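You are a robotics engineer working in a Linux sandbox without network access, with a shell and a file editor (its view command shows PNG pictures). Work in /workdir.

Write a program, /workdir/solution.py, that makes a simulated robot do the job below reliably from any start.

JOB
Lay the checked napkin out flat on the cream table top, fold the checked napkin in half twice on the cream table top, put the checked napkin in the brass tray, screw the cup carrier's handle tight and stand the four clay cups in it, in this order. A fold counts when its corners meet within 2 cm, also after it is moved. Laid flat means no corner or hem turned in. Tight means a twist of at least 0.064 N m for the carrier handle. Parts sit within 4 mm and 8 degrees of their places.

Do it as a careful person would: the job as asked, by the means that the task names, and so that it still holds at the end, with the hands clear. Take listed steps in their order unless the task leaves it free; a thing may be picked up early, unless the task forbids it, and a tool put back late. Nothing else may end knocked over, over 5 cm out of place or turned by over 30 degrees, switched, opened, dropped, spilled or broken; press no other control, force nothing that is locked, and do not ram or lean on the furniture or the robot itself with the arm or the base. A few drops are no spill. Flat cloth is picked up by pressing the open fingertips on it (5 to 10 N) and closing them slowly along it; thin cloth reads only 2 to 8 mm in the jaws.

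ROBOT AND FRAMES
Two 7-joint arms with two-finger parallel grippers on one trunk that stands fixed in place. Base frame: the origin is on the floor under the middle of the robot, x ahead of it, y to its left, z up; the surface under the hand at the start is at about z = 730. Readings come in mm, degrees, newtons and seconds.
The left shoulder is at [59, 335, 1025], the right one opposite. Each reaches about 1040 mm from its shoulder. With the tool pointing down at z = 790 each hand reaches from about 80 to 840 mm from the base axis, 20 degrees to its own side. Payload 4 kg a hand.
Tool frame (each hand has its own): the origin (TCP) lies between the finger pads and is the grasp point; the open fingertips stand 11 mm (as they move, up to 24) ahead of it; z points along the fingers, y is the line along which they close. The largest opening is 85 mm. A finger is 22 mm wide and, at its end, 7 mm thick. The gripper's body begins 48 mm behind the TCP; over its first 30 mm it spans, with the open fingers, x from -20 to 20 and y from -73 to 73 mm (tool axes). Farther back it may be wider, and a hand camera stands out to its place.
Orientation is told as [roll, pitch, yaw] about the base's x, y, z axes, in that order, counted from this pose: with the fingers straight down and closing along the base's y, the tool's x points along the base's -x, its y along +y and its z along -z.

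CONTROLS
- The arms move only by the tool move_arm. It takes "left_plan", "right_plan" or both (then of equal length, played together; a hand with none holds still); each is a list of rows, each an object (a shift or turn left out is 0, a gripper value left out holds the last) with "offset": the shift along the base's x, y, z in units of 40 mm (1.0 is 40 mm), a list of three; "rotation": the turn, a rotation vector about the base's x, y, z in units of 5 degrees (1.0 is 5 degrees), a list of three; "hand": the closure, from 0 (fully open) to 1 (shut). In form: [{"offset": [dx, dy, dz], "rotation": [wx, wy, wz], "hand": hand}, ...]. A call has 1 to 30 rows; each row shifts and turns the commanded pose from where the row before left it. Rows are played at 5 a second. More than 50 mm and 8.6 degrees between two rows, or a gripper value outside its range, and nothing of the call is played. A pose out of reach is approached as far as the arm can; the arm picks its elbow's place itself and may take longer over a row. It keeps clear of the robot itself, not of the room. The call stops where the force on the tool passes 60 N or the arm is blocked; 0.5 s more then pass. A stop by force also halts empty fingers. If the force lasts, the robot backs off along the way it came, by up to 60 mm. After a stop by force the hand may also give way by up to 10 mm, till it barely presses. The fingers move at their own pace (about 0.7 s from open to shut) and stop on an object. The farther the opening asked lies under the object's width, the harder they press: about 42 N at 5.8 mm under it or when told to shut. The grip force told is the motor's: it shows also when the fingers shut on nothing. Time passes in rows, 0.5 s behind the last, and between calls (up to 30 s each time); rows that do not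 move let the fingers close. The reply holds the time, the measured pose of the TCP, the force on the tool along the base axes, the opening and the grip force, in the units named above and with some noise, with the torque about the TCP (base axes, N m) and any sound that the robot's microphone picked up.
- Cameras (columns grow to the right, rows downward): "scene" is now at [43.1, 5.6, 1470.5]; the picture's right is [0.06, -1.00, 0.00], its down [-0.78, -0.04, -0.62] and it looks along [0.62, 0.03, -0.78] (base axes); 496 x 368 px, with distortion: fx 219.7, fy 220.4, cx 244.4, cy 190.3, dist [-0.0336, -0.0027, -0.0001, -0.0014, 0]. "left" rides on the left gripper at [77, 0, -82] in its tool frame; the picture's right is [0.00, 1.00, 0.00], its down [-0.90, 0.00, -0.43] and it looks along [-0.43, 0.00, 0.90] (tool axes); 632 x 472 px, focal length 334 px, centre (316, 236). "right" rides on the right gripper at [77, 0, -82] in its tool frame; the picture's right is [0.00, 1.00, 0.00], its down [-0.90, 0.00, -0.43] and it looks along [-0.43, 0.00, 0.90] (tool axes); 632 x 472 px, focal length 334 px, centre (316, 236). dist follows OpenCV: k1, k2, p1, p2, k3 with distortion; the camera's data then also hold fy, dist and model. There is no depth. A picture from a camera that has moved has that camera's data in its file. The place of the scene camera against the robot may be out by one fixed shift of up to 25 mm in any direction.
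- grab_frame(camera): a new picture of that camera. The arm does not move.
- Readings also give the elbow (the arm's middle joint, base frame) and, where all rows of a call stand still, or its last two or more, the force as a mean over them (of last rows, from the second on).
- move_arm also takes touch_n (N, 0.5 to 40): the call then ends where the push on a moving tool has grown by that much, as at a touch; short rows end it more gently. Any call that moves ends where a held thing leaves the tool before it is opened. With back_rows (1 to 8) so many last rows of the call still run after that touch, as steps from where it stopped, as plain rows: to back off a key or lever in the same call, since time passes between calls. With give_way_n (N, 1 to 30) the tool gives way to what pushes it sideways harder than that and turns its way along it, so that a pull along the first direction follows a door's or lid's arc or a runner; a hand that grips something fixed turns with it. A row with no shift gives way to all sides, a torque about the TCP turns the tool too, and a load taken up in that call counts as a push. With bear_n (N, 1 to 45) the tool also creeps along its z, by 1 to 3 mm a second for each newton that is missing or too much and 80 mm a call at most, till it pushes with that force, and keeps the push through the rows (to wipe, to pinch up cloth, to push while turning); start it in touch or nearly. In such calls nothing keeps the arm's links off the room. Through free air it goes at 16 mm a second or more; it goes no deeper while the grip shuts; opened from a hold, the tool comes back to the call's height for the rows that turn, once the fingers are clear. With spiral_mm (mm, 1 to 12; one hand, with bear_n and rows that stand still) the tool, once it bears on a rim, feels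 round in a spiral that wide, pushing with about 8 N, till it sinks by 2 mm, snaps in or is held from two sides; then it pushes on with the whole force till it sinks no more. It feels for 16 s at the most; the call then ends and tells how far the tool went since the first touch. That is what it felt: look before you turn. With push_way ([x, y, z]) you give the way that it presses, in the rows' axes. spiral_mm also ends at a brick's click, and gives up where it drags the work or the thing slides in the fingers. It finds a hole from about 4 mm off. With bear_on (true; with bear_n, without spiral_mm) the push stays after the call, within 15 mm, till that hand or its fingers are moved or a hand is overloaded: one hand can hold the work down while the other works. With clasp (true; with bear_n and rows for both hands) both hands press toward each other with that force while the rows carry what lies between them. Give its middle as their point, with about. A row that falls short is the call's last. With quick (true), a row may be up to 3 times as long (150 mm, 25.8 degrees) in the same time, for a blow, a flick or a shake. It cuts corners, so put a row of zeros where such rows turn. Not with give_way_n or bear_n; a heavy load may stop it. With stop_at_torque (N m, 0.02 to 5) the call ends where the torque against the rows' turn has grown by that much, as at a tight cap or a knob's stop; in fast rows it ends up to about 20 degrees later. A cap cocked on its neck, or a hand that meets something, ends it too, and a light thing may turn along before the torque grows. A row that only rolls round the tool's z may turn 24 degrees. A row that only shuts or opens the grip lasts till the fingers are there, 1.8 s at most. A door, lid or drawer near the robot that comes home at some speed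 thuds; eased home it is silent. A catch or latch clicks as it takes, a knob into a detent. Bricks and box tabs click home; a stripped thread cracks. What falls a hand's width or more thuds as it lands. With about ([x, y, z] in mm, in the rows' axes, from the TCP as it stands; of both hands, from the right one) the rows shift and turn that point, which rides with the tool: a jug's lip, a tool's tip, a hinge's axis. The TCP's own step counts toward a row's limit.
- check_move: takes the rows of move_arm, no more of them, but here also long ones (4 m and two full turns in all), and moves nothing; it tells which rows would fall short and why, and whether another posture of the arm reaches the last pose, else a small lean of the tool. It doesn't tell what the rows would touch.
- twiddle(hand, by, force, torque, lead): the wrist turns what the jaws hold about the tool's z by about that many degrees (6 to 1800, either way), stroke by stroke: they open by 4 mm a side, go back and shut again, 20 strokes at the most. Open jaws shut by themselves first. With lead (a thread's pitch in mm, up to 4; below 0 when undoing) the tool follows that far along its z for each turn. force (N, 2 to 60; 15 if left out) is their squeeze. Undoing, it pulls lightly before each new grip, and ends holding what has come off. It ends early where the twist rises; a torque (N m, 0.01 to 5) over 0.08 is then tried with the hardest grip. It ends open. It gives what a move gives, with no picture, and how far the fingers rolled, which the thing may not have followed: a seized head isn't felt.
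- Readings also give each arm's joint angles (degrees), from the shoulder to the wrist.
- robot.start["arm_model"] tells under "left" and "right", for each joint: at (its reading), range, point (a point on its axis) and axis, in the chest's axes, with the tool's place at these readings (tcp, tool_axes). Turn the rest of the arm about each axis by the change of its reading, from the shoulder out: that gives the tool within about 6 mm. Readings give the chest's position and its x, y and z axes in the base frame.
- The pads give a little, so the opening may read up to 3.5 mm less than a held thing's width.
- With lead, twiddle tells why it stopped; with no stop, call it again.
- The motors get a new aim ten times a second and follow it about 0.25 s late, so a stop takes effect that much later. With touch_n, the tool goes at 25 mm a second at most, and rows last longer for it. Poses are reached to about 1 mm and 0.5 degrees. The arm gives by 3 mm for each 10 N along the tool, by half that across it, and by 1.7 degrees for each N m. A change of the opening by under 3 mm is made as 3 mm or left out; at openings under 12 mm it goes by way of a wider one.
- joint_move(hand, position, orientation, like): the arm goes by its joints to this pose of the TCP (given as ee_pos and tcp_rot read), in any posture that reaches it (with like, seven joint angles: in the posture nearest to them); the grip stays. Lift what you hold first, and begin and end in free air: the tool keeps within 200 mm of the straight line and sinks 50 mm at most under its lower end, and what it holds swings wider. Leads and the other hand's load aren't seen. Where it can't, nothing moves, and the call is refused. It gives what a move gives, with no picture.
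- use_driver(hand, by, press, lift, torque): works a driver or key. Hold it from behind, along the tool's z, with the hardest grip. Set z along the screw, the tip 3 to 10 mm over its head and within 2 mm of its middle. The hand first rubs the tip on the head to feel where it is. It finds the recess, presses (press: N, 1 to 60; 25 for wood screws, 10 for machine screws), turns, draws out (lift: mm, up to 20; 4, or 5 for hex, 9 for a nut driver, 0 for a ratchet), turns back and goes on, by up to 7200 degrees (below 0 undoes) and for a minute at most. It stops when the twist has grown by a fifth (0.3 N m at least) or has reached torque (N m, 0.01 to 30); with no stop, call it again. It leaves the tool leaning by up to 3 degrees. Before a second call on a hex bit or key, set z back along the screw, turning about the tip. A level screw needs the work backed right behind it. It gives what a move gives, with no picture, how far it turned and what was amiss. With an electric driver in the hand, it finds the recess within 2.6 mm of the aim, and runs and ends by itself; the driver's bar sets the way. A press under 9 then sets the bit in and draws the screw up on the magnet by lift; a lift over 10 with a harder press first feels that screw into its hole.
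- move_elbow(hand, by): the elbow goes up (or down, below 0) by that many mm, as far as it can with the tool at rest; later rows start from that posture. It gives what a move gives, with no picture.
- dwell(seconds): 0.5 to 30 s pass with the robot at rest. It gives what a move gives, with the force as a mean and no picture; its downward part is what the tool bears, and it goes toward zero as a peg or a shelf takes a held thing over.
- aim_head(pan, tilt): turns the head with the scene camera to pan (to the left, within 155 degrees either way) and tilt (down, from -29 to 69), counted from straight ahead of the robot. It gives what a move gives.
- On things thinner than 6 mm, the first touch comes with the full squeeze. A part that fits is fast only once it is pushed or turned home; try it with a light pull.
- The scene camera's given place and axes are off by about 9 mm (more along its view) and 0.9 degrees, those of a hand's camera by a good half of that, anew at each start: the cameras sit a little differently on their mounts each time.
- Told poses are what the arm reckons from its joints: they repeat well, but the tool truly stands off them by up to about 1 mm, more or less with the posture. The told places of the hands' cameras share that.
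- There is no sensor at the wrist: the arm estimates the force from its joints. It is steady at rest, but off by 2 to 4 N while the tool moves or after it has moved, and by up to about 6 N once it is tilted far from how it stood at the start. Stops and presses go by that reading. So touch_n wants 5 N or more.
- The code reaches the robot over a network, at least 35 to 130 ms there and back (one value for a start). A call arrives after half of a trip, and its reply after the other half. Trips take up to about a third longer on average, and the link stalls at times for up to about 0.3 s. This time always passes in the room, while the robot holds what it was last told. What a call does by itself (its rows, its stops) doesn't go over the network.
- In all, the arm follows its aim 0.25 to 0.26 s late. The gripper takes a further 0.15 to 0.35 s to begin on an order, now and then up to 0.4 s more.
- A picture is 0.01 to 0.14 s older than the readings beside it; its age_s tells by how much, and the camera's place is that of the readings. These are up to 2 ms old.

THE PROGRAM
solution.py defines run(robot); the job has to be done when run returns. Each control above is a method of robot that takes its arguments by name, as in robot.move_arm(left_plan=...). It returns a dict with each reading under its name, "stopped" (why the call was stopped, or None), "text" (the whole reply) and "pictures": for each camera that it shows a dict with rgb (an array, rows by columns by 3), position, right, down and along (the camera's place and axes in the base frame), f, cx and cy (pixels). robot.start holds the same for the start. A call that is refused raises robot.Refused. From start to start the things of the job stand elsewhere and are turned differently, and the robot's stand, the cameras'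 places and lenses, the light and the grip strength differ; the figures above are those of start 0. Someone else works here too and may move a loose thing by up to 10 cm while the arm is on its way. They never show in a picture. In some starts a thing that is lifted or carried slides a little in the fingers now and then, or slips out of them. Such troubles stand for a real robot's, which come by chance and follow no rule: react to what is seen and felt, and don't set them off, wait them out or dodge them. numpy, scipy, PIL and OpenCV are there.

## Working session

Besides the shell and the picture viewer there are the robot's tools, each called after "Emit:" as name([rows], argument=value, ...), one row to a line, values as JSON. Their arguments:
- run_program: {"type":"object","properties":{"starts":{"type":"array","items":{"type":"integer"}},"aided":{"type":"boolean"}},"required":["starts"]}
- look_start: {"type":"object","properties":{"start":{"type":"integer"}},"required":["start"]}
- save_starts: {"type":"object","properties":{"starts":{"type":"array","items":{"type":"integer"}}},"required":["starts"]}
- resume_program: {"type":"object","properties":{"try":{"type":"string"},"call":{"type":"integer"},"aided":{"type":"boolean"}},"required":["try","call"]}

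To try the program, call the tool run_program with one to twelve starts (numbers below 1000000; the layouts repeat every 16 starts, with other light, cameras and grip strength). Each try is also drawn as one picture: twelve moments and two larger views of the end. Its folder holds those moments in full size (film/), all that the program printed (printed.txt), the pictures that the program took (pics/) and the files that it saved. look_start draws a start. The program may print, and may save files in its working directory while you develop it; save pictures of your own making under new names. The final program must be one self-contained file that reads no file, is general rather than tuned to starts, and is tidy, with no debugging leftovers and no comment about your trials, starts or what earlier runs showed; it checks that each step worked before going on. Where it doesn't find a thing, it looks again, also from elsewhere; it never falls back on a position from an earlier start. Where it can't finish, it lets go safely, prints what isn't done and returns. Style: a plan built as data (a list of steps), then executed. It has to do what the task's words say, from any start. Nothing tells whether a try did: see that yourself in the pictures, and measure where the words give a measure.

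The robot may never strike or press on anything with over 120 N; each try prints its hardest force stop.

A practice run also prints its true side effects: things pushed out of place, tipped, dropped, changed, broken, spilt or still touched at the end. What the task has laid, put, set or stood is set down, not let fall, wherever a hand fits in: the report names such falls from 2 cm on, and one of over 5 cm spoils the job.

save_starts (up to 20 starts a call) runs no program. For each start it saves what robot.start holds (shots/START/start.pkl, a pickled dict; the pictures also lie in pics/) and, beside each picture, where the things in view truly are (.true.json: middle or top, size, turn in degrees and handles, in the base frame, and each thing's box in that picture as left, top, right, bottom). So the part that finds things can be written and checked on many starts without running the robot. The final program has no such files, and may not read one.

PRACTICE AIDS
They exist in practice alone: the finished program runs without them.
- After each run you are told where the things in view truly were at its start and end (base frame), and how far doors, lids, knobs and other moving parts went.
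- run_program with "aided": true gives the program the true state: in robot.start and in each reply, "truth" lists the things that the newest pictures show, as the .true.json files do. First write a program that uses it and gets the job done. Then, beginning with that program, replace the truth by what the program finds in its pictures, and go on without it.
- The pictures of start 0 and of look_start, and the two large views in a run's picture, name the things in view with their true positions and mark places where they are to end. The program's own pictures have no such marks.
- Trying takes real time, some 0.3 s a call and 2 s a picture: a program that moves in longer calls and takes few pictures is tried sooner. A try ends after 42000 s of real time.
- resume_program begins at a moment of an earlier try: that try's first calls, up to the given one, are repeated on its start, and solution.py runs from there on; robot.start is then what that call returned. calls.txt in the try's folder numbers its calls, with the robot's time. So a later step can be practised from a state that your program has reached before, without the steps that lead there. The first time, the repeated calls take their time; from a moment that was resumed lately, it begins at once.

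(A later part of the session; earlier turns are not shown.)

```bash
cd /workdir; cat src/motion.py src/cell.py src/job.py
```

```text
from contextlib import suppress
from dataclasses import dataclass, replace
from itertools import combinations, permutations, product

import numpy as np
from scipy.spatial.transform import Rotation

# --- Robot geometry (mm, degrees) ---
LEFT, RIGHT = "left", "right"
SHOULDER = {LEFT: np.array([60.0, 335.0, 1025.0]), RIGHT: np.array([60.0, -335.0, 1025.0])}
UPPER_ARM, FOREARM, WRIST_TO_TIP = 421.0, 314.4, 333.0
TCP_TO_TIP = 23.5                       # with the jaws nearly shut
CAMERA = np.array([77.0, 0.0, -105.5])  # from the fingertips, tool axes
TOOL_DOWN = np.diag([-1.0, 1.0, -1.0])
UP = np.array([0.0, 0.0, 1.0])
OPEN, SHUT = 85.0, 0.0
ROWS_PER_S, ROWS_PER_CALL = 5.0, 30


class Trouble(Exception):
    """A step did not work out."""


def unit(v):
    v = np.asarray(v, float)
    return v / max(np.linalg.norm(v), 1e-9)


def heading(degrees):
    """Level unit vector with that azimuth."""
    return np.array([np.cos(np.radians(degrees)), np.sin(np.radians(degrees)), 0.0])


def azimuth(v):
    return float(np.degrees(np.arctan2(v[1], v[0])))


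def wrap(degrees, period=360.0):
    return (degrees + period / 2) % period - period / 2


def at_height(p, z):
    return np.array([p[0], p[1], z], float)


def apart(p, q):
    """Level distance of two points."""
    return float(np.hypot(p[0] - q[0], p[1] - q[1]))


def closure(width):
    return float(np.interp(width, [0, 9.5, 16.8, 33.8, 42.3, 85.1], [1, 0.9, 0.8, 0.6, 0.5, 0]))


@dataclass(frozen=True)
class Pose:
    """A hand's place: the point between the shut fingertips, the yaw, and the lean
    (a level vector in degrees, toward where the fingers point). The jaws close across
    the yaw's heading; the hand camera sits on the side opposite to that heading."""
    tip: np.ndarray
    yaw: float
    lean: np.ndarray = (0.0, 0.0, 0.0)
    width: float = None

    def axes(self):
        tilt = Rotation.from_rotvec([self.lean[1], -self.lean[0], 0], degrees=True)
        return (tilt * Rotation.from_euler("z", self.yaw, degrees=True)).as_matrix() @ TOOL_DOWN

    def tcp(self):
        return np.asarray(self.tip, float) - TCP_TO_TIP * self.axes()[:, 2]

    def but(self, **changes):
        return replace(self, **changes)

    def shifted(self, by):
        return replace(self, tip=np.asarray(self.tip, float) + by)


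def hand_blocks(width):
    """The hand as blocks, from the fingers up, each given by its eight corners from the fingertips (tool axes)."""
    half, end = width / 2, np.interp(width, [35, 60, OPEN], [0, -4, -12])
    finger = [((-11, 11), (half, half + 11), (end - 38, end)),
              ((-14, 14), (half, half + 24), (end - 62, end - 30)),
              ((-19, 19), (half / 2, 63 + width / 8), (-115, end - 60))]
    spans = [(x, sign * np.array(y), z) for x, y, z in finger for sign in (1, -1)]
    body = [((-x, x), (-y, y), (-380, -101)) for x, y in ((39, 17), (30, 30), (17, 41))]
    spans += [((-20, 20), (-30, 30), (-115, -71)), *body, ((-44, 44), (-44, 44), (-380, -170)),
              ((-58, -33), (-17, 17), (-145, -101)), ((62, 100), (-14, 14), (-135, -97))]
    return np.array([list(product(*span)) for span in spans], float)


def hand_corners(pose, width):
    return hand_blocks(width) @ pose.axes().T + pose.tip


def hand_distance(pose, width, points):
    """How near the hand comes to the points."""
    blocks = hand_blocks(width)
    local = ((points - pose.tip) @ pose.axes())[:, None]
    return float(np.linalg.norm(np.clip(local, blocks.min(1), blocks.max(1)) - local, axis=2).min())


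def hands_apart(poses):
    """How near two hands, with their jaws half open, come to each other."""
    corners = hand_corners(poses[RIGHT], OPEN / 2)
    return hand_distance(poses[LEFT], OPEN / 2, np.linspace(corners[:, ::2], corners[:, 1::2], 8).reshape(-1, 3))


def arm_azimuth(side, pose):
    """Azimuth of the wrist from its shoulder."""
    return azimuth(pose.tip - WRIST_TO_TIP * pose.axes()[:, 2] - SHOULDER[side])


def posture(side, pose):
    """Rough joint angles for the pose with the elbow straight up; None if out of reach or if the wrist would flip."""
    along = pose.axes()[:, 2]
    arm = pose.tip - WRIST_TO_TIP * along - SHOULDER[side]
    span = np.linalg.norm(arm)
    if not 250 < span < 714:
        return None
    bend = np.degrees(np.arccos((span ** 2 - UPPER_ARM ** 2 - FOREARM ** 2) / (2 * UPPER_ARM * FOREARM)))
    lift = np.degrees(np.arccos(arm[2] / span) - np.arcsin(FOREARM * np.sin(np.radians(bend)) / span))
    slope = np.radians(lift + bend)
    forearm = np.sin(slope) * heading(azimuth(arm)) + np.cos(slope) * UP
    cock = np.degrees(np.arccos(forearm @ along))
    if cock > 108 or np.arctan2(along @ heading(azimuth(arm)), along[2]) % (2 * np.pi) < slope + 0.2:
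        return None
    mirror = -1 if side == LEFT else 1
    roll = wrap(pose.yaw - azimuth(arm) - 180)
    return [float(q) for q in (mirror * azimuth(arm), lift, 0, bend, 0, cock, mirror * roll)]


def reachable(side, pose, toward=None):
    """The pose, leaning outward or inward (or along `toward`) as much as the reach asks for."""
    way = heading(azimuth(pose.tip - SHOULDER[side])) if toward is None else toward
    for extra in sorted(np.arange(-45, 46, 1.5), key=abs):
        leaning = pose.but(lean=np.asarray(pose.lean) + extra * way)
        if posture(side, leaning):
            return leaning
    raise Trouble(f"{np.round(pose.tip).tolist()} is out of the {side} hand's reach")


@dataclass
class Leg:
    """One straight stretch for one hand or both."""
    goals: dict
    speed: float = 240.0
    rows: int = 1


class Rig:
    """Moves the arms and keeps the newest readings."""

    def __init__(self, robot):
        self.robot = robot
        self.reading = robot.start

    def call(self, control, **arguments):
        try:
            reply = getattr(self.robot, control)(**arguments)
        except self.robot.Refused as refusal:
            raise Trouble(f"{control} was refused: {refusal}") from refusal
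        if "left_ee_pos" in reply:
            self.reading = reply
        return reply

    def width(self, side):
        return self.reading[f"{side}_width"]

    def pose(self, side):
        """The measured pose, its yaw counted through the last joint's range."""
        turn = Rotation.from_euler("xyz", self.reading[f"{side}_tcp_rot"], degrees=True)
        along = turn.apply(-UP)
        lean = unit(at_height(along, 0)) * np.degrees(np.arccos(np.clip(-along[2], -1, 1)))
        upright = Rotation.from_rotvec([-lean[1], lean[0], 0], degrees=True) * turn
        pose = Pose(np.array(self.reading[f"{side}_ee_pos"]) + TCP_TO_TIP * along,
                    azimuth(upright.apply([1, 0, 0])), lean)
        roll = self.reading[f"{side}_joint angles"][6] * (-1 if side == LEFT else 1)
        wound = arm_azimuth(side, pose) + 180 + roll
        return pose.but(yaw=wound + wrap(pose.yaw - wound))

    def rows(self, legs):
        """The rows of move_arm that lead through these legs."""
        now = {side: self.pose(side) for leg in legs for side in leg.goals}
        plans = {side: [] for side in now}
        widths = {side: self.width(side) for side in now}
        for leg in legs:
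            goals, count = dict(now), leg.rows
            for side, goal in leg.goals.items():
                middle = arm_azimuth(side, goal) + 180
                goal = goals[side] = goal.but(yaw=middle + wrap(goal.yaw - middle))
                tilt = np.linalg.norm(np.subtract(goal.lean, now[side].lean))
                way = np.linalg.norm(goal.tip - now[side].tip) + TCP_TO_TIP * np.radians(tilt)
                roll = abs(goal.yaw - now[side].yaw)
                slant = np.radians(max(np.linalg.norm(goal.lean), np.linalg.norm(now[side].lean)))
                turn = np.sqrt(roll ** 2 + tilt ** 2 + 2 * roll * tilt * np.sin(slant / 2))
                count = max(count, way * ROWS_PER_S / leg.speed, turn / 8.4)
            count = int(np.ceil(count))
            for side, start in now.items():
                goal, last = goals[side], start
                for share in np.arange(1, count + 1) / count:
                    here = Pose(start.tip + share * (goal.tip - start.tip),
                                start.yaw + share * (goal.yaw - start.yaw),
                                start.lean + share * np.subtract(goal.lean, start.lean))
                    turn = Rotation.from_matrix(here.axes() @ last.axes().T).as_rotvec(degrees=True)
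                    row = {"offset": ((here.tcp() - last.tcp()) / 40).tolist(),
                           "rotation": (turn / 5).tolist()}
                    if goal.width is not None:
                        row["hand"] = closure(widths[side] + share * (goal.width - widths[side]))
                    plans[side].append(row)
                    last = here
                if goal.width is not None:
                    widths[side] = goal.width
                now[side] = last
        return plans

    def move(self, *legs, **options):
        """Plays the legs; returns why the arms were stopped, or None."""
        plans = self.rows(legs)
        for first in range(0, len(next(iter(plans.values()))), ROWS_PER_CALL):
            part = {f"{side}_plan": rows[first:first + ROWS_PER_CALL] for side, rows in plans.items()}
            stopped = self.call("move_arm", **part, **options)["stopped"]
            if stopped:
                return stopped
        return None

    def reach(self, *legs):
        """Plays the legs, which have to go through to their end."""
        stopped = self.move(*legs)
        if stopped:
            raise Trouble(f"the arm was stopped: {stopped}")
        for side, goal in legs[-1].goals.items():
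            if np.linalg.norm(self.pose(side).tip - goal.tip) > 12:
                raise Trouble(f"the {side} hand fell short of {np.round(goal.tip).tolist()}")

    def swing(self, side, pose):
        """Takes a free hand to the pose by its joints, ending with the elbow up."""
        turn = Rotation.from_matrix(pose.axes() @ TOOL_DOWN).as_euler("xyz", degrees=True)
        return self.call("joint_move", hand=side, position=pose.tcp().tolist(),
                         orientation=turn.tolist(), like=posture(side, pose))["stopped"]


def looking(side, target, height, yaw=180.0):
    """The pose with the camera that high over the target and the fingers out of the way."""
    for tilt in range(13, 45, 3):
        pose = Pose(np.zeros(3), yaw, -tilt * heading(yaw), OPEN)
        sight = pose.axes() @ [-np.sin(np.radians(13)), 0, np.cos(np.radians(13))]
        pose = pose.but(tip=np.asarray(target) - height * sight - pose.axes() @ CAMERA)
        if posture(side, pose):
            return pose
    return reachable(side, pose)
from find import *

# --- The table and what stands on it ---
CLEAR_Z = 915.0                             # fingertips this high pass over everything
WALL_ROOM = 150.0                           # this far from the wall at the table's left edge, a hand turns freely
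BACK_ZONE = np.array([95.0, -10.0])         # a leaflet leans back behind this point (from the table's middle)
BACK_SLOPE = 54.0
GLANCES = np.array([[0, 0, 0], [-60, 50, 30], [40, -70, 50], [-40, -110, 20], [30, 120, 40]], float)


def column(foot, radius, height):
    """Points on an upright cylinder."""
    return (foot + radius * circle(24) + np.linspace(0, height, 9)[:, None, None] * UP).reshape(-1, 3)


def rim(middle, yaw, side, height):
    """Points on the upper edges and the lower corners of a square thing."""
    corners = rectangle(at_height(middle, TABLE_Z + height), yaw, side, side)
    return np.vstack([np.linspace(corners, np.roll(corners, 1, axis=0), 25).reshape(-1, 3), corners - height * UP])


class Cell:
    """What is known of the table, and the ways to find out more and to move over it."""

    def __init__(self, rig):
        self.rig = rig
        self.mounts, self.tints = {}, {}
        self.table = self.tray = self.tray_home = self.carrier = self.handle = self.napkin = None
        self.cups = []
        self.folds, self.folded_away = 0, False
        self.last_look = None

    def at(self, x, y, height=0.0):
        """A point counted from the table's middle."""
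        return self.table + [x, y, height]

    def wall(self):
        return self.table[1] + TABLE_HALF[1]

    def look(self, side):
        picture = self.rig.call("grab_frame", camera=side)["pictures"][side]
        self.last_look = Look(picture, self.mounts[side], self.rig.pose(side), self.rig.width(side), self.tints.get(side))
        self.tints[side] = self.last_look.table_tint
        return self.last_look

    def search(self, what, finder, side, target, height, others=None):
        """Looks down on the target, then from elsewhere, till the finder finds its thing."""
        for glance in GLANCES:
            spot = at_height(target + glance, target[2])
            spot[1] = min(spot[1], self.wall() - 105) if side == LEFT else spot[1]
            self.travel({side: looking(side, spot, height + glance[2]), **(others or {})})
            found = finder(self.look(side))
            if found is not None:
                return found
        raise Trouble(f"{what} cannot be found")

    def resting(self, side):
        """Where a hand waits, out of the other's way and view."""
        return reachable(side, Pose(self.at(-170, 260 if side == LEFT else -300, 290), 180, width=OPEN))

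    def travel(self, goals, over=CLEAR_Z):
        """Takes the hands to their goals, crossing the table no lower than `over` and away from the wall."""
        def raised(poses, limit=np.inf):
            tips = {side: np.clip(pose.tip, [-np.inf, -np.inf, over], [np.inf, limit, np.inf]) for side, pose in poses.items()}
            return Leg({side: pose if (tips[side] == pose.tip).all() else reachable(side, pose.but(tip=tips[side]))
                        for side, pose in poses.items()}, rows=0)

        now = {side: self.rig.pose(side) for side in goals}
        turning = LEFT in goals and abs(wrap(goals[LEFT].yaw - now[LEFT].yaw)) > 15
        limit = self.wall() - WALL_ROOM if turning else np.inf
        self.rig.reach(raised(now), raised(now, limit), raised(goals, limit), raised(goals), Leg(goals))

    def things(self, but=None):
        """The points of each thing that stands about, but for the one at `but`."""
        upright = [(cup, CUP_RADIUS, CUP_HEIGHT) for cup in self.cups] + [(self.handle, HANDLE_RADIUS, HANDLE_HEIGHT)]
        return [rim(*self.carrier, 2 * CARRIER_HALF, CARRIER_TOP), rim(*self.tray, TRAY_SIDE, TRAY_RIM)] + [
            column(*thing) for thing in upright if thing[0] is not None and (but is None or apart(thing[0], but) > 20)]

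    def clearance(self, pose, width, but=None):
        """How near the hand comes to the wall, the leaflet, the things and, behind its fingers, the table."""
        blocks = hand_corners(pose, width) - self.table
        x, y, z = blocks.reshape(-1, 3).T
        slope = np.radians(BACK_SLOPE)
        leaflet = np.maximum(BACK_ZONE[1] - y, z * np.cos(slope) - (x - BACK_ZONE[0]) * np.sin(slope))
        return min(hand_distance(pose, width, np.vstack(self.things(but))), leaflet.min(),
                   TABLE_HALF[1] - y.max(), blocks[2:, :, 2].min())

    def note_standing(self, look):
        """Takes over what the look shows of the carrier, its handle and the cups; True if all are known."""
        self.carrier = find_carrier(look, self.table) or self.carrier
        handle = find_handle(look, self.table)
        self.handle = self.handle if handle is None else handle
        self.note_cups(look, find_cups(look, self.table))
        return True if self.carrier and self.handle is not None and len(self.cups) == 4 else None

    def note_cups(self, look, cups):
        """Keeps the cups known before, unless the look shows that they are gone."""
        self.cups = (cups + [old for old in self.cups if all(apart(old, cup) > 45 for cup in cups)
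                             and not shows_table(look, old + CUP_HEIGHT * UP, CUP_RADIUS - 8)])[:4]


def calibrate(cell):
    """Finds how the hand cameras sit on their mounts."""
    rig = cell.rig
    for side in (LEFT, RIGHT):
        mount = find_mount(rig.robot.start["pictures"][side], rig.pose(side))
        cell.mounts[side] = np.zeros(6) if mount is None else mount


def survey(cell):
    """Finds the table and the things that stand on it."""
    right, left = np.array([470.0, -280.0, TABLE_Z]), np.array([560.0, 300.0, TABLE_Z])
    for side, target in ((LEFT, left), (RIGHT, right)):
        if cell.rig.swing(side, looking(side, target, 470)):
            raise Trouble(f"the {side} arm was stopped on its way to look")
    cell.table = cell.search("the table", find_table, RIGHT, right, 470)
    cell.search("the carrier with its handle and cups", cell.note_standing, LEFT, cell.at(-60, 270), 500,
                {RIGHT: looking(RIGHT, cell.at(-70, -250), 470)})


def slide_tray(cell, near, goal):
    """Takes the tray, which is near that point, by its near rim and slides it to the goal (middle and yaw)."""
    def grip(place, height, width=None):
        middle, yaw = place
        return {RIGHT: reachable(RIGHT, Pose(at_height(middle - (TRAY_SIDE / 2 - 1.5) * heading(yaw), TABLE_Z + height),
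                                             yaw + 90, width=width), heading(yaw))}

    rig = cell.rig
    cell.tray = cell.search("the tray", lambda look: find_tray(look, cell.table), RIGHT, near, 470)
    before, (place, yaw) = cell.last_look, goal(cell.tray)
    if apart(cell.tray[0], place) < 12 and abs(cell.tray[1] - yaw) < 4:
        return
    cell.travel(grip(cell.tray, 70, 36))
    if has_moved("brass", before, cell.look(RIGHT), grip(cell.tray, TRAY_RIM)[RIGHT].tip):
        raise Trouble("the tray has been moved")
    rig.reach(Leg(grip(cell.tray, 10), speed=150), Leg(grip(cell.tray, 10, SHUT)))
    if not 1 < rig.width(RIGHT) < 8:
        raise Trouble("the tray's rim is not in the jaws")
    rig.reach(Leg(grip((place, yaw), 10), speed=160), Leg(grip((place, yaw), 10)), Leg(grip((place, yaw), 10, 30)),
              Leg(grip((place, yaw), 70)))
    cell.tray = (place, yaw)


def park_tray(cell):
    """Makes room for the napkin."""
    def back_corner(tray):
        cell.tray_home = cell.tray_home or tray
        return cell.at(184, -345), 0.0

    slide_tray(cell, cell.tray[0] if cell.tray else cell.at(-70, -250), back_corner)


def return_tray(cell):
    slide_tray(cell, cell.tray[0], lambda tray: cell.tray_home)
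from carrier import *
from cloth import *

# --- The job ---


def let_go(cell):
    """Sets down what is still held, opens the hands and lifts them off the table."""
    rig = cell.rig
    if cell.table is None:
        return
    for side in (LEFT, RIGHT):
        with suppress(Trouble):
            if has_cloth(rig, side) and not cell.folded_away:
                put_down(cell, side)
            pose = rig.pose(side)
            if rig.reading[f"{side}_grasp_force"] > 3 and rig.width(side) > MOST_CLOTH:
                rig.move(Leg({side: pose.but(tip=at_height(pose.tip, TABLE_Z))}, speed=25), touch_n=5)
    with suppress(Trouble):
        free = {side: rig.pose(side).but(width=min(max(rig.width(side) + 12, 28), OPEN)) for side in (LEFT, RIGHT)}
        rig.move(Leg(free), Leg(free, rows=3), Leg({side: reachable(side, pose.but(
            tip=at_height(pose.tip, max(pose.tip[2], CLEAR_Z + 50)))) for side, pose in free.items()}))
    for side in (LEFT, RIGHT):
        if abs(rig.reading[f"{side}_joint angles"][2]) > 50 or rig.reading[f"{side}_joint angles"][5] < 0:
            with suppress(Trouble):
                rig.swing(side, cell.resting(side))


def clear_hands(cell):
    cell.travel({side: cell.resting(side) for side in (LEFT, RIGHT)})


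@dataclass(frozen=True)
class Step:
    """The action raises Trouble unless it finds its aim reached. After that, `resume` tells
    with which action to go on; without one, the same action is tried again."""
    aim: str
    action: callable
    tries: int = 4
    resume: callable = None


PLAN = [
    Step("find how the hand cameras sit", calibrate),
    Step("find the table and the things on it", survey),
    Step("make room for the napkin", park_tray),
    Step("lay the napkin out flat", lay_flat, 3),
    Step("fold the napkin in half", fold_first, 4, napkin_needs),
    Step("fold the napkin in half again", fold_second, 4, napkin_needs),
    Step("draw the tray up", fetch_tray),
    Step("put the napkin in the tray", put_in_tray, 4, napkin_needs),
    Step("slide the tray back to its place", return_tray),
    Step("make room round the carrier", draw_carrier),
    Step("stand the handle on the carrier's stud", set_handle, 6),
    Step("screw the handle tight", tighten, 4, lambda cell: set_handle),
    Step("stand the four cups in the carrier", stand_cups, 10),
    Step("take the hands clear", clear_hands),
]


def execute(cell, plan):
    actions = [step.action for step in plan]
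    failures, index, resume = [0] * len(plan), 0, None
    while index < len(plan):
        try:
            index, resume = actions.index(resume(cell)) if resume else index, None
            plan[index].action(cell)
            index += 1
        except (Trouble, ValueError, cv2.error) as trouble:
            print(f"Could not {plan[index].aim}: {trouble}.")
            let_go(cell)
            failures[index] += 1
            resume = plan[index].resume
            if failures[index] == plan[index].tries:
                print("Not done: " + "; ".join(step.aim for step in plan[index:-1]) + ".")
                return
    print("The job is done.")


def run(robot):
    execute(Cell(Rig(robot)), PLAN)
```

```bash
cd /workdir; cat src/find.py; cat src/devjob.py src/devrun.py; cat tools/build.py
```

```text
from sight import *

# --- The things of the job (mm) ---
TABLE_Z, TABLE_HALF = 730.0, np.array([320.0, 480.0])
NAPKIN_SIDE = 334.0
STRIPE_PERIOD, STRIPE_OFF_MIDDLE = 29.8, 4.25   # the middle stripe misses the napkin's middle
TRAY_SIDE, TRAY_RIM, TRAY_FLOOR = 245.0, 22.0, 4.0
CARRIER_HALF, CARRIER_TOP, HOLE_OUT, HOLE_RADIUS = 80.0, 32.0, 60.7, 23.4
CUP_RADIUS, CUP_FOOT_RADIUS, CUP_HEIGHT, CUP_SEAT = 28.5, 19.0, 64.0, 9.0
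HANDLE_HEIGHT, HANDLE_RADIUS, KNOB_MIDDLE, STEM_RADIUS, FOOT_HEIGHT = 127.0, 13.5, 112.0, 3.3, 13.5

# Outlines from the foot up, as (height, radius).
CUP_SHAPE = np.array([(0, CUP_FOOT_RADIUS), (CUP_HEIGHT, CUP_RADIUS)])
HANDLE_SHAPE = np.array([(0, 12.3), (FOOT_HEIGHT, 12.3), (FOOT_HEIGHT + 1, STEM_RADIUS), (94, STEM_RADIUS),
                         (99, HANDLE_RADIUS), (HANDLE_HEIGHT, HANDLE_RADIUS)])


class Look(View):
    """A hand camera's view with its colours told apart, relative to the table's own colour."""

    def __init__(self, picture, mount, pose, width, table_tint=None):
        super().__init__(picture, mount)
        hand = np.zeros(self.rgb.shape[:2], np.uint8)
        for block in hand_corners(pose, width)[:7]:
            cv2.fillConvexPoly(hand, cv2.convexHull(self.project(block).astype(np.int32)), 1)
        self.seen = np.float32(cv2.dilate(hand, disc(3)) == 0)
        logs = np.log(cv2.GaussianBlur(self.rgb, (0, 0), 0.7) + 4)
        self.green = np.ascontiguousarray(logs[..., 1])
        tint = logs[..., :2] - logs[..., 1:]
        if table_tint is None:
            pale = (np.abs(tint).max(2) < 0.5) & (self.green > np.percentile(self.green, 60)) & (self.seen > 0)
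            table_tint = np.median(tint[:len(pale) // 2][pale[:len(pale) // 2]], axis=0)
        self.table_tint = table_tint
        reddish, yellowish = (tint - table_tint).transpose(2, 0, 1)
        self.tinted = np.float32(np.abs(reddish) + np.abs(yellowish))
        self.pale = self.green - self.tinted
        lit = logs[..., 0] > np.percentile(logs[..., 0][self.tinted <= max(self.tinted.min(), 0.15)], 70) - 1.0
        self.red = np.float32(reddish - yellowish) * lit * self.seen
        self.brass = np.float32(yellowish - reddish > 0.3) * self.seen
        self.brown = np.float32((reddish > 0.2) & (self.red < 0.7)) * self.seen * (1 - self.brass)


def disc(radius):
    return cv2.getStructuringElement(cv2.MORPH_ELLIPSE, (2 * radius + 1,) * 2)


def circle(count):
    return np.array([heading(angle) for angle in np.arange(count) * 360 / count])


class Ground:
    """A level plane round a point, as a map of 1 mm squares: columns along x, rows along y."""

    def __init__(self, centre, reach, z):
        self.origin = np.round(centre[:2]) - reach
        x, y = np.meshgrid(*(np.arange(2 * r) for r in np.broadcast_to(reach, 2)))
        self.points = np.dstack([x + self.origin[0], y + self.origin[1], np.full(x.shape, z)])

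    def draw(self, look, image):
        return sample(image, look.project(self.points), 0)

    def place(self, column_row):
        return at_height(np.asarray(column_row) + self.origin, TABLE_Z)

    def before_leaflet(self, table):
        """Leaves out the leaflet, which has pictures of the very things."""
        return (self.points[..., 0] < table[0] + 125) | (self.points[..., 1] < table[1] - 20)

    def within(self, table, margin=0.0):
        return (np.abs(self.points[..., :2] - table[:2]) < TABLE_HALF + margin).all(2)


def largest_outline(mask):
    outlines = cv2.findContours(np.uint8(mask), cv2.RETR_EXTERNAL, cv2.CHAIN_APPROX_NONE)[0]
    return max(outlines, key=cv2.contourArea)[:, 0] if outlines else None


def edge_score(look, image, points, higher, contrast, worst=-1):
    """How well outlines (..., points, 3) lie on edges, up to 1; hidden points count 0."""
    rise = sample(image, look.project(points + higher)) - sample(image, look.project(points - higher))
    return (np.clip(np.nan_to_num(rise) / contrast, worst, 1) * sample(look.seen, look.project(points), 0)).mean(-1)


def fit_place(look, image, outline, guess, contrast):
    """Fits a thing's place; outline(place) gives its edge points and the way to their brighter side."""
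    def pixels(place):
        points, higher, along = outline(place)
        return edge_pixels(look, points, along, higher)

    image = np.where(look.seen > 0, image, np.float32("nan"))
    return fit_edges(image, pixels, guess, np.full(len(guess), 5.0), contrast, (4, 2))


def find_table(look):
    """The table's middle, from its near right corner."""
    ground = Ground(look.position, 420, TABLE_Z)
    tinted, light, seen, brass = (ground.draw(look, image) for image in (look.tinted, look.green, look.seen, look.brass))
    cream = (tinted < 0.25) & (light > np.percentile(look.green, 80) - 0.7)
    shares = []
    for axis, length in ((1, 320), (0, 160)):
        def inside(image, mm=4):
            return np.roll(image, -mm, axis)

        step = np.maximum((inside(tinted, -4) - inside(tinted)) / 0.12, (inside(light) - inside(light, -4)) / 0.4)
        edge = np.clip(step, 0, 1) * inside(cream) * inside(cream, 9) * inside(seen * (1 - brass), -4)
        shares.append(cv2.blur(np.float32(edge), (5, length) if axis else (length, 5),
                               anchor=(2, 0) if axis else (0, 2), borderType=cv2.BORDER_CONSTANT))
    score = shares[0] * shares[1]
    row, column = np.unravel_index(score.argmax(), score.shape)
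    return ground.place(np.array([column, row]) + TABLE_HALF) if score.max() > 0.3 else None


def find_tray(look, table):
    """The tray's middle and yaw."""
    ground = Ground(table, TABLE_HALF.astype(int) + 25, TABLE_Z + TRAY_RIM)
    brass = np.uint8(ground.draw(look, look.brass) > 0.5)
    outline = largest_outline(cv2.morphologyEx(cv2.morphologyEx(brass, cv2.MORPH_CLOSE, disc(3)),
                                               cv2.MORPH_OPEN, disc(2)))
    if outline is None:
        return None
    middle, sides, yaw = cv2.minAreaRect(outline)
    if np.abs(np.array(sides) - TRAY_SIDE).max() > 9:
        return None
    return ground.place(middle), wrap(yaw, 90)


def carrier_outline(place):
    """Edges of the carrier's top plate; the plate is lighter than its holes, the table lighter still."""
    rim = circle(20)
    out = circle(4)
    side = np.cross(UP, out)
    steps = np.linspace(-60, 60, 10)[:, None, None]
    points = np.vstack([(HOLE_OUT * circle(8)[1::2, None] + HOLE_RADIUS * rim).reshape(-1, 3),
                        (CARRIER_HALF * out + steps * side).reshape(-1, 3)])
    higher = np.vstack([np.tile(rim, (4, 1)), np.tile(out, (len(steps), 1))])
    turn = Rotation.from_euler("z", place[2], degrees=True)
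    higher = turn.apply(higher)
    return turn.apply(points) + at_height(place, TABLE_Z + CARRIER_TOP), higher, np.cross(UP, higher)


def find_carrier(look, table):
    """The carrier's middle and yaw."""
    ground = Ground(table, TABLE_HALF.astype(int) + 25, TABLE_Z + CARRIER_TOP)
    brown = ground.draw(look, look.brown) * (ground.points[..., 0] < table[0] + 110)
    filled = cv2.blur(np.float32(brown), (130, 130))
    if filled.max() < 0.7:
        return None
    spots = ground.points[::3, ::3][filled[::3, ::3] > filled.max() - 0.1] * [1, 1, 0]
    best = (-1, None)
    for yaw in range(-45, 45, 3):
        points, higher, _ = carrier_outline([0, 0, yaw])
        scores = edge_score(look, look.green, spots[:, None] + points, 4 * higher, 0.4)
        best = max(best, (scores.max(), [*spots[scores.argmax(), :2], yaw]))
    place, share = fit_place(look, look.green, carrier_outline, best[1], 0.12)
    in_view = sample(look.seen, look.project(carrier_outline(place)[0]), 0).mean()
    return (at_height(place, TABLE_Z), place[2]) if share > 0.4 and in_view > 0.9 else None


def follow_carrier(look, carrier):
    """The carrier's middle and yaw, if it still stands about there."""
    place, share = fit_place(look, look.green, carrier_outline, [*carrier[0][:2], carrier[1]], 0.12)
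    return (at_height(place, TABLE_Z), place[2]) if share > 0.25 and apart(place, carrier[0]) < 8 else None


def cup_score(look, feet, step=2.2, contrast=0.5):
    """How well upright cups with their feet at these points (..., 3) fit the picture: the rim's
    inner edge on the camera's side, its outer edge on the far side."""
    feet = np.asarray(feet, float)[..., None, :]
    away = (feet - look.position) * [1, 1, 0] + 1e-6
    away = away / np.linalg.norm(away, axis=-1, keepdims=True)
    rim = circle(32)
    ways = rim[:, :1] * away + rim[:, 1:2] * np.cross(UP, away)
    radii = np.where(rim[:, :1] > -0.1, CUP_RADIUS - 0.6, CUP_RADIUS - 3.3)
    return edge_score(look, look.pale, feet + CUP_HEIGHT * UP + radii * ways, step * ways, contrast, 0)


def hole_filled(look, hole):
    """Whether a cup stands in that hole of the carrier; None if the picture does not tell."""
    ways = circle(24)
    empty = edge_score(look, look.green, at_height(hole, TABLE_Z + CARRIER_TOP) + HOLE_RADIUS * ways, 2.2 * ways, 0.4, 0)
    filled = cup_score(look, hole + np.mgrid[-3:4, -3:4, :1].reshape(3, -1).T).max()
    return bool(filled > empty) if max(filled, empty) > 0.6 and abs(filled - empty) > 0.12 else None


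def follow_cup(look, foot):
    """The foot of the upright cup, if it stands about there."""
    spots = foot + np.mgrid[-8:8.1:0.5, -8:8.1:0.5, :1].reshape(3, -1).T
    scores = cup_score(look, spots, 1.2, 2.5)
    found = spots[scores >= 0.97 * scores.max()].mean(0)
    return found if cup_score(look, found) > 0.5 and apart(found, foot) < 7 else None


def find_cups(look, table, lift=0.0):
    """The feet of the upright cups that stand that high over the table, the clearest first."""
    ground = Ground(table, TABLE_HALF.astype(int), TABLE_Z + lift + CUP_HEIGHT)
    brown = ground.draw(look, look.brown) * ground.before_leaflet(table)
    spots = ground.points[::2, ::2][cv2.blur(np.float32(brown), (37, 37))[::2, ::2] > 0.85] - CUP_HEIGHT * UP
    scores = cup_score(look, spots) if len(spots) else np.zeros(1)
    cups = []
    while scores.max() > 0.8:
        spot = spots[scores.argmax()]
        scores[np.linalg.norm(spots - spot, axis=1) < 50] = -1
        cups.append(follow_cup(look, spot))
    return [cup for cup in cups if cup is not None]


def handle_outline(look, foot):
    """Edges of the upright handle's brass foot and stem, and of its knob."""
    away = unit(at_height(foot - look.position, 0))
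    across = np.cross(UP, away)
    arc = circle(24)
    arc = arc[(arc[:, 0] > -0.3) & (np.abs(arc[:, 1]) > 0.4)]
    ways = arc[:, :1] * away + arc[:, 1:2] * across
    radii = np.r_[np.full(5, STEM_RADIUS), np.full(4, HANDLE_RADIUS - 0.5)][:, None]
    heights = np.r_[np.linspace(25, 60, 5), np.linspace(105, 118, 4)][:, None]
    points = [12.3 * ways + FOOT_HEIGHT * UP] + [sign * radii * across + heights * UP for sign in (1, -1)]
    higher = [ways] + [np.tile(sign * across, (len(radii), 1)) for sign in (1, -1)]
    along = [np.cross(UP, ways), np.tile(UP, (2 * len(radii), 1))]
    return foot + np.vstack(points), np.vstack(higher), np.vstack(along)


def find_handle(look, table):
    """The foot of the handle that stands loose on the table."""
    ground = Ground(table, TABLE_HALF.astype(int), TABLE_Z + FOOT_HEIGHT / 2)
    brass = np.float32(ground.draw(look, look.brass))
    scores = cv2.blur(brass, (15, 15)) - 2 * cv2.blur(brass, (61, 61))
    spots = ground.points[scores > 0.25] * [1, 1, 0] + TABLE_Z * UP
    if not len(spots):
        return None
    foot = spots[:, None] + 9 * circle(12) + FOOT_HEIGHT / 2 * UP
    knob = spots[:, None] + 9 * circle(12) + KNOB_MIDDLE * UP
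    stem = spots[:, None] + np.linspace(20, 90, 12)[:, None] * UP
    scores = (sample(look.brass, look.project(foot), 0) + sample(look.brown, look.project(knob), 0)
              + sample(np.maximum(look.brass, look.brown), look.project(stem), 0)).mean(1)
    if scores.max() < 2.2:
        return None
    guess = spots[scores > scores.max() - 0.1].mean(0)[:2]
    place, share = fit_place(look, -look.tinted, lambda p: handle_outline(look, at_height(p, TABLE_Z)), guess, 0.15)
    return at_height(place, TABLE_Z) if share > 0.4 else None


def shows_foot(look, foot):
    """Whether the handle's brass foot is at that point."""
    return sample(look.brass, look.project(foot + 9 * circle(24) + FOOT_HEIGHT * UP), 0).mean() > 0.4


def shows_table(look, point, radius):
    """Whether a good part of the level circle round the point shows the bare table."""
    bare = look.seen * (look.tinted < 0.15) * (look.green > np.median(look.green) - 0.3)
    return sample(np.float32(bare), look.project(point + radius * circle(24)), 0).mean() > 0.4


def find_lying(look, table, shape, known):
    """The middle of a thing of that shape that lies on its side, and the azimuth from its foot to its top.
    `known` holds the points of each thing that is not meant."""
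    free = look.seen.copy()
    for points in known:
        cv2.fillConvexPoly(free, cv2.convexHull(look.project(points).astype(np.int32)), 0)
    ground = Ground(table, TABLE_HALF.astype(int), TABLE_Z + shape[[0, -1], 1].mean())
    coloured = np.float32(ground.draw(look, (2 * np.maximum(look.brown, look.brass) - 1) * free) * ground.before_leaflet(table))
    outline = np.vstack([shape, shape[::-1] * [1, -1]]) - [shape[-1, 0] / 2, 0]

    def best_match(image, yaws):
        matches = []
        for yaw in yaws:
            corners = np.int32(outline @ [heading(yaw)[:2], heading(yaw + 90)[:2]] * 16 + 80 * 16)
            inside = cv2.fillPoly(np.zeros((161, 161), np.float32), [corners], 1, shift=4)
            around = cv2.dilate(inside, disc(7)) - inside
            scores = cv2.filter2D(image, -1, (inside / inside.sum() - around / around.sum()) / 2, borderType=cv2.BORDER_CONSTANT)
            matches.append((scores.max(), np.unravel_index(scores.argmax(), scores.shape)[::-1], yaw))
        return max(matches)

    _, (column, row), yaw = best_match(coloured, range(0, 360, 10))
    left, top = max(column - 90, 0), max(row - 90, 0)
    score, (column, row), yaw = best_match(coloured[top:row + 90, left:column + 90], range(yaw - 8, yaw + 9))
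    return (ground.place([left + column, top + row]), yaw) if score > 0.45 else None


@dataclass
class Corner:
    tip: np.ndarray
    inward: np.ndarray
    angle: float
    square: float       # 1 where the weave runs along the edges of a right angle, -1 across them


class Napkin:
    """The napkin's outline as seen from above."""

    def __init__(self, ground, red, outline):
        self.mask = cv2.fillPoly(np.zeros(red.shape, np.uint8), [outline], 1)
        self.ground = ground
        self.spread = cv2.contourArea(outline) / NAPKIN_SIDE ** 2
        self.middle = ground.place(np.argwhere(self.mask).mean(0)[::-1])
        self.outline = self.even_steps(outline + ground.origin)
        slope = cv2.Sobel(red, cv2.CV_32F, 1, 0) + 1j * cv2.Sobel(red, cv2.CV_32F, 0, 1)
        self.weave = slope ** 4 / (np.abs(slope) ** 2 + 1e-6) * cv2.erode(self.mask, disc(4))

    @staticmethod
    def even_steps(outline):
        """The outline in steps of 1 mm, anticlockwise."""
        if cv2.contourArea(np.float32(outline), oriented=True) < 0:
            outline = outline[::-1]
        loop = gaussian_filter1d(outline.astype(float), 1.5, axis=0, mode="wrap")
        loop = np.vstack([loop, loop[:1]])
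        way = np.r_[0, np.cumsum(np.linalg.norm(np.diff(loop, axis=0), axis=1))]
        steps = np.arange(int(way[-1]))
        return np.c_[np.interp(steps, way, loop[:, 0]), np.interp(steps, way, loop[:, 1]), np.full(len(steps), TABLE_Z)]

    def corners(self):
        """Where the outline sticks out."""
        def along(mm):
            return np.roll(self.outline, -mm, axis=0)

        ahead, back = along(22) - self.outline, along(-22) - self.outline
        angles = np.degrees(np.arctan2(np.cross(ahead, back)[:, 2], (ahead * back).sum(1))) % 360
        corners = []
        for i in np.flatnonzero((angles == minimum_filter1d(angles, 37, mode="wrap")) & (angles < 140)):
            ahead, back = (unit(along(26 * way)[i] - along(5 * way)[i]) for way in (1, -1))
            inward = unit(ahead + back)
            near = np.linalg.norm(self.ground.points - self.outline[i] - 24 * inward, axis=2) < 26
            weave = self.weave[near].sum() / (np.abs(self.weave[near]).sum() + 1e-6)
            square = -np.real(weave * np.exp(-4j * np.radians(azimuth(inward))))
            corners.append(Corner(self.outline[i] - inward, inward, np.degrees(np.arccos(ahead @ back)), square))
        return corners

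    def quadrangle(self):
        """The four points where straight lines through the outline's sides meet, anticlockwise."""
        box = self.box()
        lines = []
        for start, end in zip(box, np.roll(box, -1, axis=0)):
            along = unit(end - start)
            share = (self.outline - start) @ along / apart(start, end)
            depth = (self.outline - start) @ np.cross(UP, along)
            side = self.outline[(np.abs(share - 0.5) < 0.42) & (depth < 50)]
            if len(side) < 20:
                return box
            x, y, *point = cv2.fitLine(np.float32(side[:, :2]), cv2.DIST_HUBER, 0, 0.01, 0.01).ravel()
            lines.append([-y, x, np.dot([-y, x], point)])
        pairs = np.stack([np.roll(lines, 1, axis=0), lines], axis=1)
        return np.array([at_height(np.linalg.solve(pair[:, :2], pair[:, 2]), TABLE_Z) for pair in pairs])

    def four_corners(self):
        """Where the outline reaches farthest toward each corner of its quadrangle."""
        ways = [unit(corner - self.middle) for corner in self.quadrangle()]
        return [Corner(self.outline[np.argmax(self.outline @ way)], -way, 90.0, 1.0) for way in ways]

    def box(self):
        """The smallest rectangle round the outline, anticlockwise from the near right corner."""
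        middle, sides, yaw = cv2.minAreaRect(np.float32(self.outline[:, :2]))
        if abs(wrap(yaw, 180)) > 45:
            sides = sides[::-1]
        return rectangle(at_height(middle, TABLE_Z), wrap(yaw, 90), *sides)

    def blunt(self):
        """How far the outline stays away from each corner of its quadrangle."""
        return np.linalg.norm(self.quadrangle()[:, None] - self.outline, axis=2).min(1)


def rectangle(middle, yaw, length, width):
    """Its corners, anticlockwise from the near right one."""
    signs = np.array([[-1, -1], [1, -1], [1, 1], [-1, 1]])
    return middle + signs @ [length / 2 * heading(yaw), width / 2 * heading(yaw + 90)]


def side_lengths(corners):
    return np.linalg.norm(corners - np.roll(corners, -1, axis=0), axis=1)


def to_stripe(look, point, way, band=12.0):
    """How far it is from the point, along the way, to the middle of the nearest white stripe."""
    steps = np.arange(-30, 30) + 0.5
    pixels = look.project(point + 2 * UP + steps[:, None] * way + np.linspace(-band, band, 24)[:, None, None] * np.cross(UP, way))
    profile = sample(look.red, pixels, 0).sum(0) / (sample(look.seen, pixels, 0).sum(0) + 1e-3)
    wave = (profile.mean() - profile) @ np.exp(2j * np.pi * steps / STRIPE_PERIOD)
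    return float(np.angle(wave) * STRIPE_PERIOD / (2 * np.pi))


def find_edge(look, point, outward):
    """Where the cloth ends, from the point outward, and the way along that edge (anticlockwise)."""
    along, depths = np.cross(UP, outward), np.arange(-10, 40, 0.25)
    patch = point + 1.5 * UP + np.arange(-29.5, 30)[:, None, None] * along + depths[:, None] * outward
    red = sample(look.red, look.project(patch), 0)
    ends = np.where(red > np.percentile(red, 90) / 2, depths, depths[0]).max(1)
    before, after = np.percentile(ends.reshape(2, -1), 65, axis=1)
    if not depths[0] < min(before, after) <= max(before, after) < depths[-1] or abs(after - before) > 8:
        raise Trouble("the napkin's edge is not where it was seen")
    return point + (before + after) / 2 * outward, unit(30 * along + (after - before) * outward)


def wider_margin(look, corners):
    """1 if the stripes leave the wider margin at the cloth's far edge, -1 if at its near edge."""
    near_right, far_right, far_left, near_left = corners
    margins = 0.0
    for share in (0.55, 0.7, 0.85):
        near, far = near_right + share * (near_left - near_right), far_right + share * (far_left - far_right)
        way = unit(far - near)
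        margins += to_stripe(look, far - 48 * way, -way) - to_stripe(look, near + 48 * way, way)
    return np.sign(margins)


def cloth_middle(look, corners, inset):
    """Where the cloth is halved between its near and far edge, that far inside its left edge
    (or its right one, below 0). Counting by the stripes leaves wrinkles out of account."""
    near, far = corners[[3, 2]] if inset > 0 else corners[:2]
    way, beyond = unit(far - near), wider_margin(look, corners) * STRIPE_OFF_MIDDLE
    middle = (near + far) / 2 - inset * np.cross(UP, way)
    return middle + to_stripe(look, middle - beyond * way, way) * way


def has_moved(colour, before, now, place):
    """Whether, near the place, one look shows that colour where the other shows the bare table."""
    ground = Ground(place, 130, place[2])
    there = [ground.draw(look, getattr(look, colour)) > 0.7 for look in (before, now)]
    bare = [cv2.erode(np.uint8(ground.draw(look, look.seen * (look.tinted < 0.2)) > 0.5), disc(11)) for look in (before, now)]
    return (there[0] * bare[1]).sum() + (there[1] * bare[0]).sum() > 250


def find_napkin(look, table, z=TABLE_Z + 1):
    """The napkin, if all of it is in the picture."""
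    ground = Ground(table, TABLE_HALF.astype(int) + 30, z)
    red = ground.draw(look, look.red)
    checks = cv2.morphologyEx(np.uint8((red > 0.6) & ground.within(table, 5)), cv2.MORPH_OPEN, disc(1))
    stripes = np.uint8((red > 0.13) & (ground.draw(look, look.tinted) < 0.5)) & cv2.dilate(checks, disc(11))
    stripes = cv2.morphologyEx(stripes, cv2.MORPH_OPEN, disc(2))
    outline = largest_outline(cv2.morphologyEx(checks | stripes, cv2.MORPH_CLOSE, disc(8)))
    if outline is None or cv2.contourArea(outline) < 0.05 * NAPKIN_SIDE ** 2:
        return None
    napkin = Napkin(ground, red, outline)
    napkin.whole = not (cv2.dilate(napkin.mask, disc(4)) & (ground.draw(look, look.seen) < 0.5)).any()
    return napkin


def pair_score(first, second):
    """How much two corners of the outline look like the two ends of one hem."""
    length, way = apart(first.tip, second.tip), unit(second.tip - first.tip)
    score = 3 * min(length / NAPKIN_SIDE, 1) - max(length - NAPKIN_SIDE - 12, 0) / 15
    slants = [wrap(azimuth(first.inward) - azimuth(way)), wrap(azimuth(-way) - azimuth(second.inward))]
    side = np.sign(sum(slants))
    for corner, slant in zip((first, second), slants):
        score += 0.5 * corner.square - max(corner.angle - 95, 0) / 30 - max(75 - corner.angle, 0) / 100
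        score -= min(abs(side * slant - corner.angle / 2) / 30, 1.5)
    return score
"""Runs the plan with logging (aided)."""
from devcar import *
import job
def nap_after(n,c,*a,**k):
    d=c.rig; t=d.truth.get('checked napkin',[None])[0]; save(c)
    o=f"[{d.n}] nap {n.spread:.2f} s{r0(side_lengths(n.quadrangle()))} b{r0(n.blunt())}"
    if n.spread>.85: q=[x.tip for x in n.four_corners()]; o+=f" tips {apart(q[0],q[2]):.0f}/{apart(q[1],q[3]):.0f}"
    if t:
        k=np.array(t['own_corners']); D=lambda i,j:round(np.linalg.norm(k[i]-k[j])); g=sorted(D(i,j) for i,j in combinations(range(4),2))
        if g[-1]<70: o+=f" | GAP {g[-1]} {[[i]+r0(k[i]-[*k.mean(0)[:2],730]) for i in np.argsort(k[:,2]).tolist()]}"
        elif g[1]<40:
            f=sorted(range(4),key=lambda i:-k[i,0]); up=lambda p:sorted(p,key=lambda i:k[i,2]); up=lambda p:sorted(p,key=lambda i:i in(0,3)); a,b=up(f[:2]),up(f[2:])
            o+=f" | top-bot far{a}{r0(k[a[1]]-k[a[0]])} near{b}{r0(k[b[1]]-k[b[0]])} len {D(a[0],b[0])}/{D(a[1],b[1])}"
        elif t['lies_open']>.9: o+=f" | {t['lies_open']} diag {D(0,2)}/{D(1,3)} {r0(k-c.table)}"
        else: o+=f" | {t['lies_open']}"
    log(o)
import devrun
devrun.NAP=nap_after
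def ts(look,point,way,band=12.0):
    v=find.to_stripe(look,point,way,band)
    if band==1: log(f'   rim{v:.1f}',)
    return v
cloth.to_stripe=ts
def logged(f):
    def g(c):
        f(c); save(c); log(f"[{c.rig.n}] t={c.rig.reading['time_s']:.0f} rt={time.time()-c.rig.t0:.0f} done {f.__name__}") if f.__name__ in LOUD else None
    return g
LOUD={'survey','lay_flat','fold_second','put_in_tray','set_handle','tighten','stand_cups'}
def go(c,first='calibrate',last='clear_hands',skip=()):
    names=[s.action.__name__ for s in job.PLAN]
    plan=[replace(s,tries=1 if s.action.__name__=='lay_flat' else min(s.tries,2) if 'fold' in s.aim else s.tries) for s in job.PLAN[:names.index(last)+1] if s.action.__name__ not in skip]
    job.lay_flat.__defaults__=(6,)
    W={s.action:logged(s.action) for s in plan}; begun=[False]
    def gate(f):
        def g(c):
            begun[0]|=f.__name__==first
            if begun[0]: W[f](c)
        return g
    G={f:gate(f) for f in W}
    job.execute(c,[replace(s,action=G[s.action],resume=s.resume and (lambda c,r=s.resume:G[r(c)])) for s in plan])
    log('elbow room',round(c.wall()-c.rig.maxelbow))
"""Development wrapper: runs steps with logging; keeps the cell's state for resumed tries."""
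import sys, traceback, copy, glob
from dev2 import *
import find, cell as cellmod, cloth
from cloth import *
def r0(a): return np.round(np.array(a,float)).astype(int).tolist()
def log(*a): print(*[str(x).replace(', ',',') for x in a],flush=True)
def wrapf(mod,name,after=None,before=None):
    f=getattr(mod,name)
    def g(*a,**k):
        if before: before(*a,**k)
        try: r=f(*a,**k)
        except Trouble:
            if after and getattr(after,'always',0): after(None,*a,**k)
            raise
        if after: after(r,*a,**k)
        return r
    setattr(mod,name,g)
def save(c):
    st={k:v for k,v in c.__dict__.items() if k not in('rig',)}
    pickle.dump({k:v for k,v in st.items() if k not in('last_look','napkin')},open('state.pkl','wb')); pickle.dump((c.mounts,c.rig.truth),open('mounts.pkl','wb'))
    os.makedirs('states',exist_ok=True); pickle.dump({k:v for k,v in st.items() if k not in('last_look','napkin')},open(f'states/{c.rig.n:03d}.pkl','wb'))
def nap_after(n,c,*a,**k):
    d=c.rig; t=d.truth.get('checked napkin',[None])[0]; save(c)
    log(f"[{d.n}] t={d.reading['time_s']:.0f} rt={time.time()-d.t0:.0f} nap {n.spread:.2f} sides{r0(side_lengths(n.quadrangle()))} blunt{r0(n.blunt())}",
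        f"box{r0(side_lengths(n.box())[:2])}",t and f"| {t['lies_open']} {r0(np.array(t['own_corners'])-c.table)} gaps{sorted(r0([np.linalg.norm(np.subtract(a,b)) for a,b in combinations(t['own_corners'],2)]))}")
def pinch_after(r,c,poses,*a,**k):
    d=c.rig
    if r and k.get('aim'): log('   aim',*[f"{s[0]}{np.round(r[s].tip-poses[s].tip,1)[:2].tolist()} at{np.round(d.pose(s).tip-r[s].tip,1).tolist()}" for s in r])
    pass; log('   pinch',*[f"{s[0]}{r0(p.tip[:2]-c.table[:2])} y{p.yaw%360:.0f} l{np.linalg.norm(p.lean):.0f} " for s,p in poses.items()],*d.grips[-4:]); d.grips=[]
pinch_after.always=1
NAP=nap_after
wrapf(cloth,'see_napkin',lambda *a,**k:NAP(*a,**k)); wrapf(cloth,'pinch',pinch_after)
def lay_after(r,c,poses,lead): log('   laid',lead,round(apart(c.rig.pose(LEFT).tip,c.rig.pose(RIGHT).tip)-14),f'rt{time.time()-c.rig.t0:.0f}')
wrapf(cloth,'lay_hem',lay_after)
def start(robot,state=None):
    c=Cell(DevRig(robot))
    if state: c.__dict__.update(pickle.load(open('/workdir/runs/'+state,'rb')))
    return c
def steps(c,*fs):
    for f in fs:
        try: f(c)
        except Trouble as e: log('TROUBLE in',f.__name__,e); return False
        except Exception: traceback.print_exc(file=sys.stdout); return False
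        save(c); log(f"[{c.rig.n}] t={c.rig.reading['time_s']:.0f} rt={time.time()-c.rig.t0:.0f} done {f.__name__}")
    return True
"""Concatenates the modules into one self-contained file."""
import re,sys
MODS=['motion','sight','find','cell','cloth','carrier','job']
DOC=open('/workdir/src/header.txt').read()
body=[]
for m in MODS:
    s=open(f'/workdir/src/{m}.py').read()
    body.append(re.sub(r'^(from \S+ import .*|import .*)\n','',s,flags=re.M).strip('\n'))
out=DOC+'\n'+'\n\n\n'.join(body)+'\n'
path=sys.argv[1] if len(sys.argv)>1 else '/workdir/solution.py'
open(path,'w').write(out); compile(out,path,'exec')
names=re.findall(r'^(?:def|class) (\w+)',out,re.M); assert len(names)==len(set(names)),[n for n in names if names.count(n)>1]
print(path,len(out.split('\n')),'lines')
```

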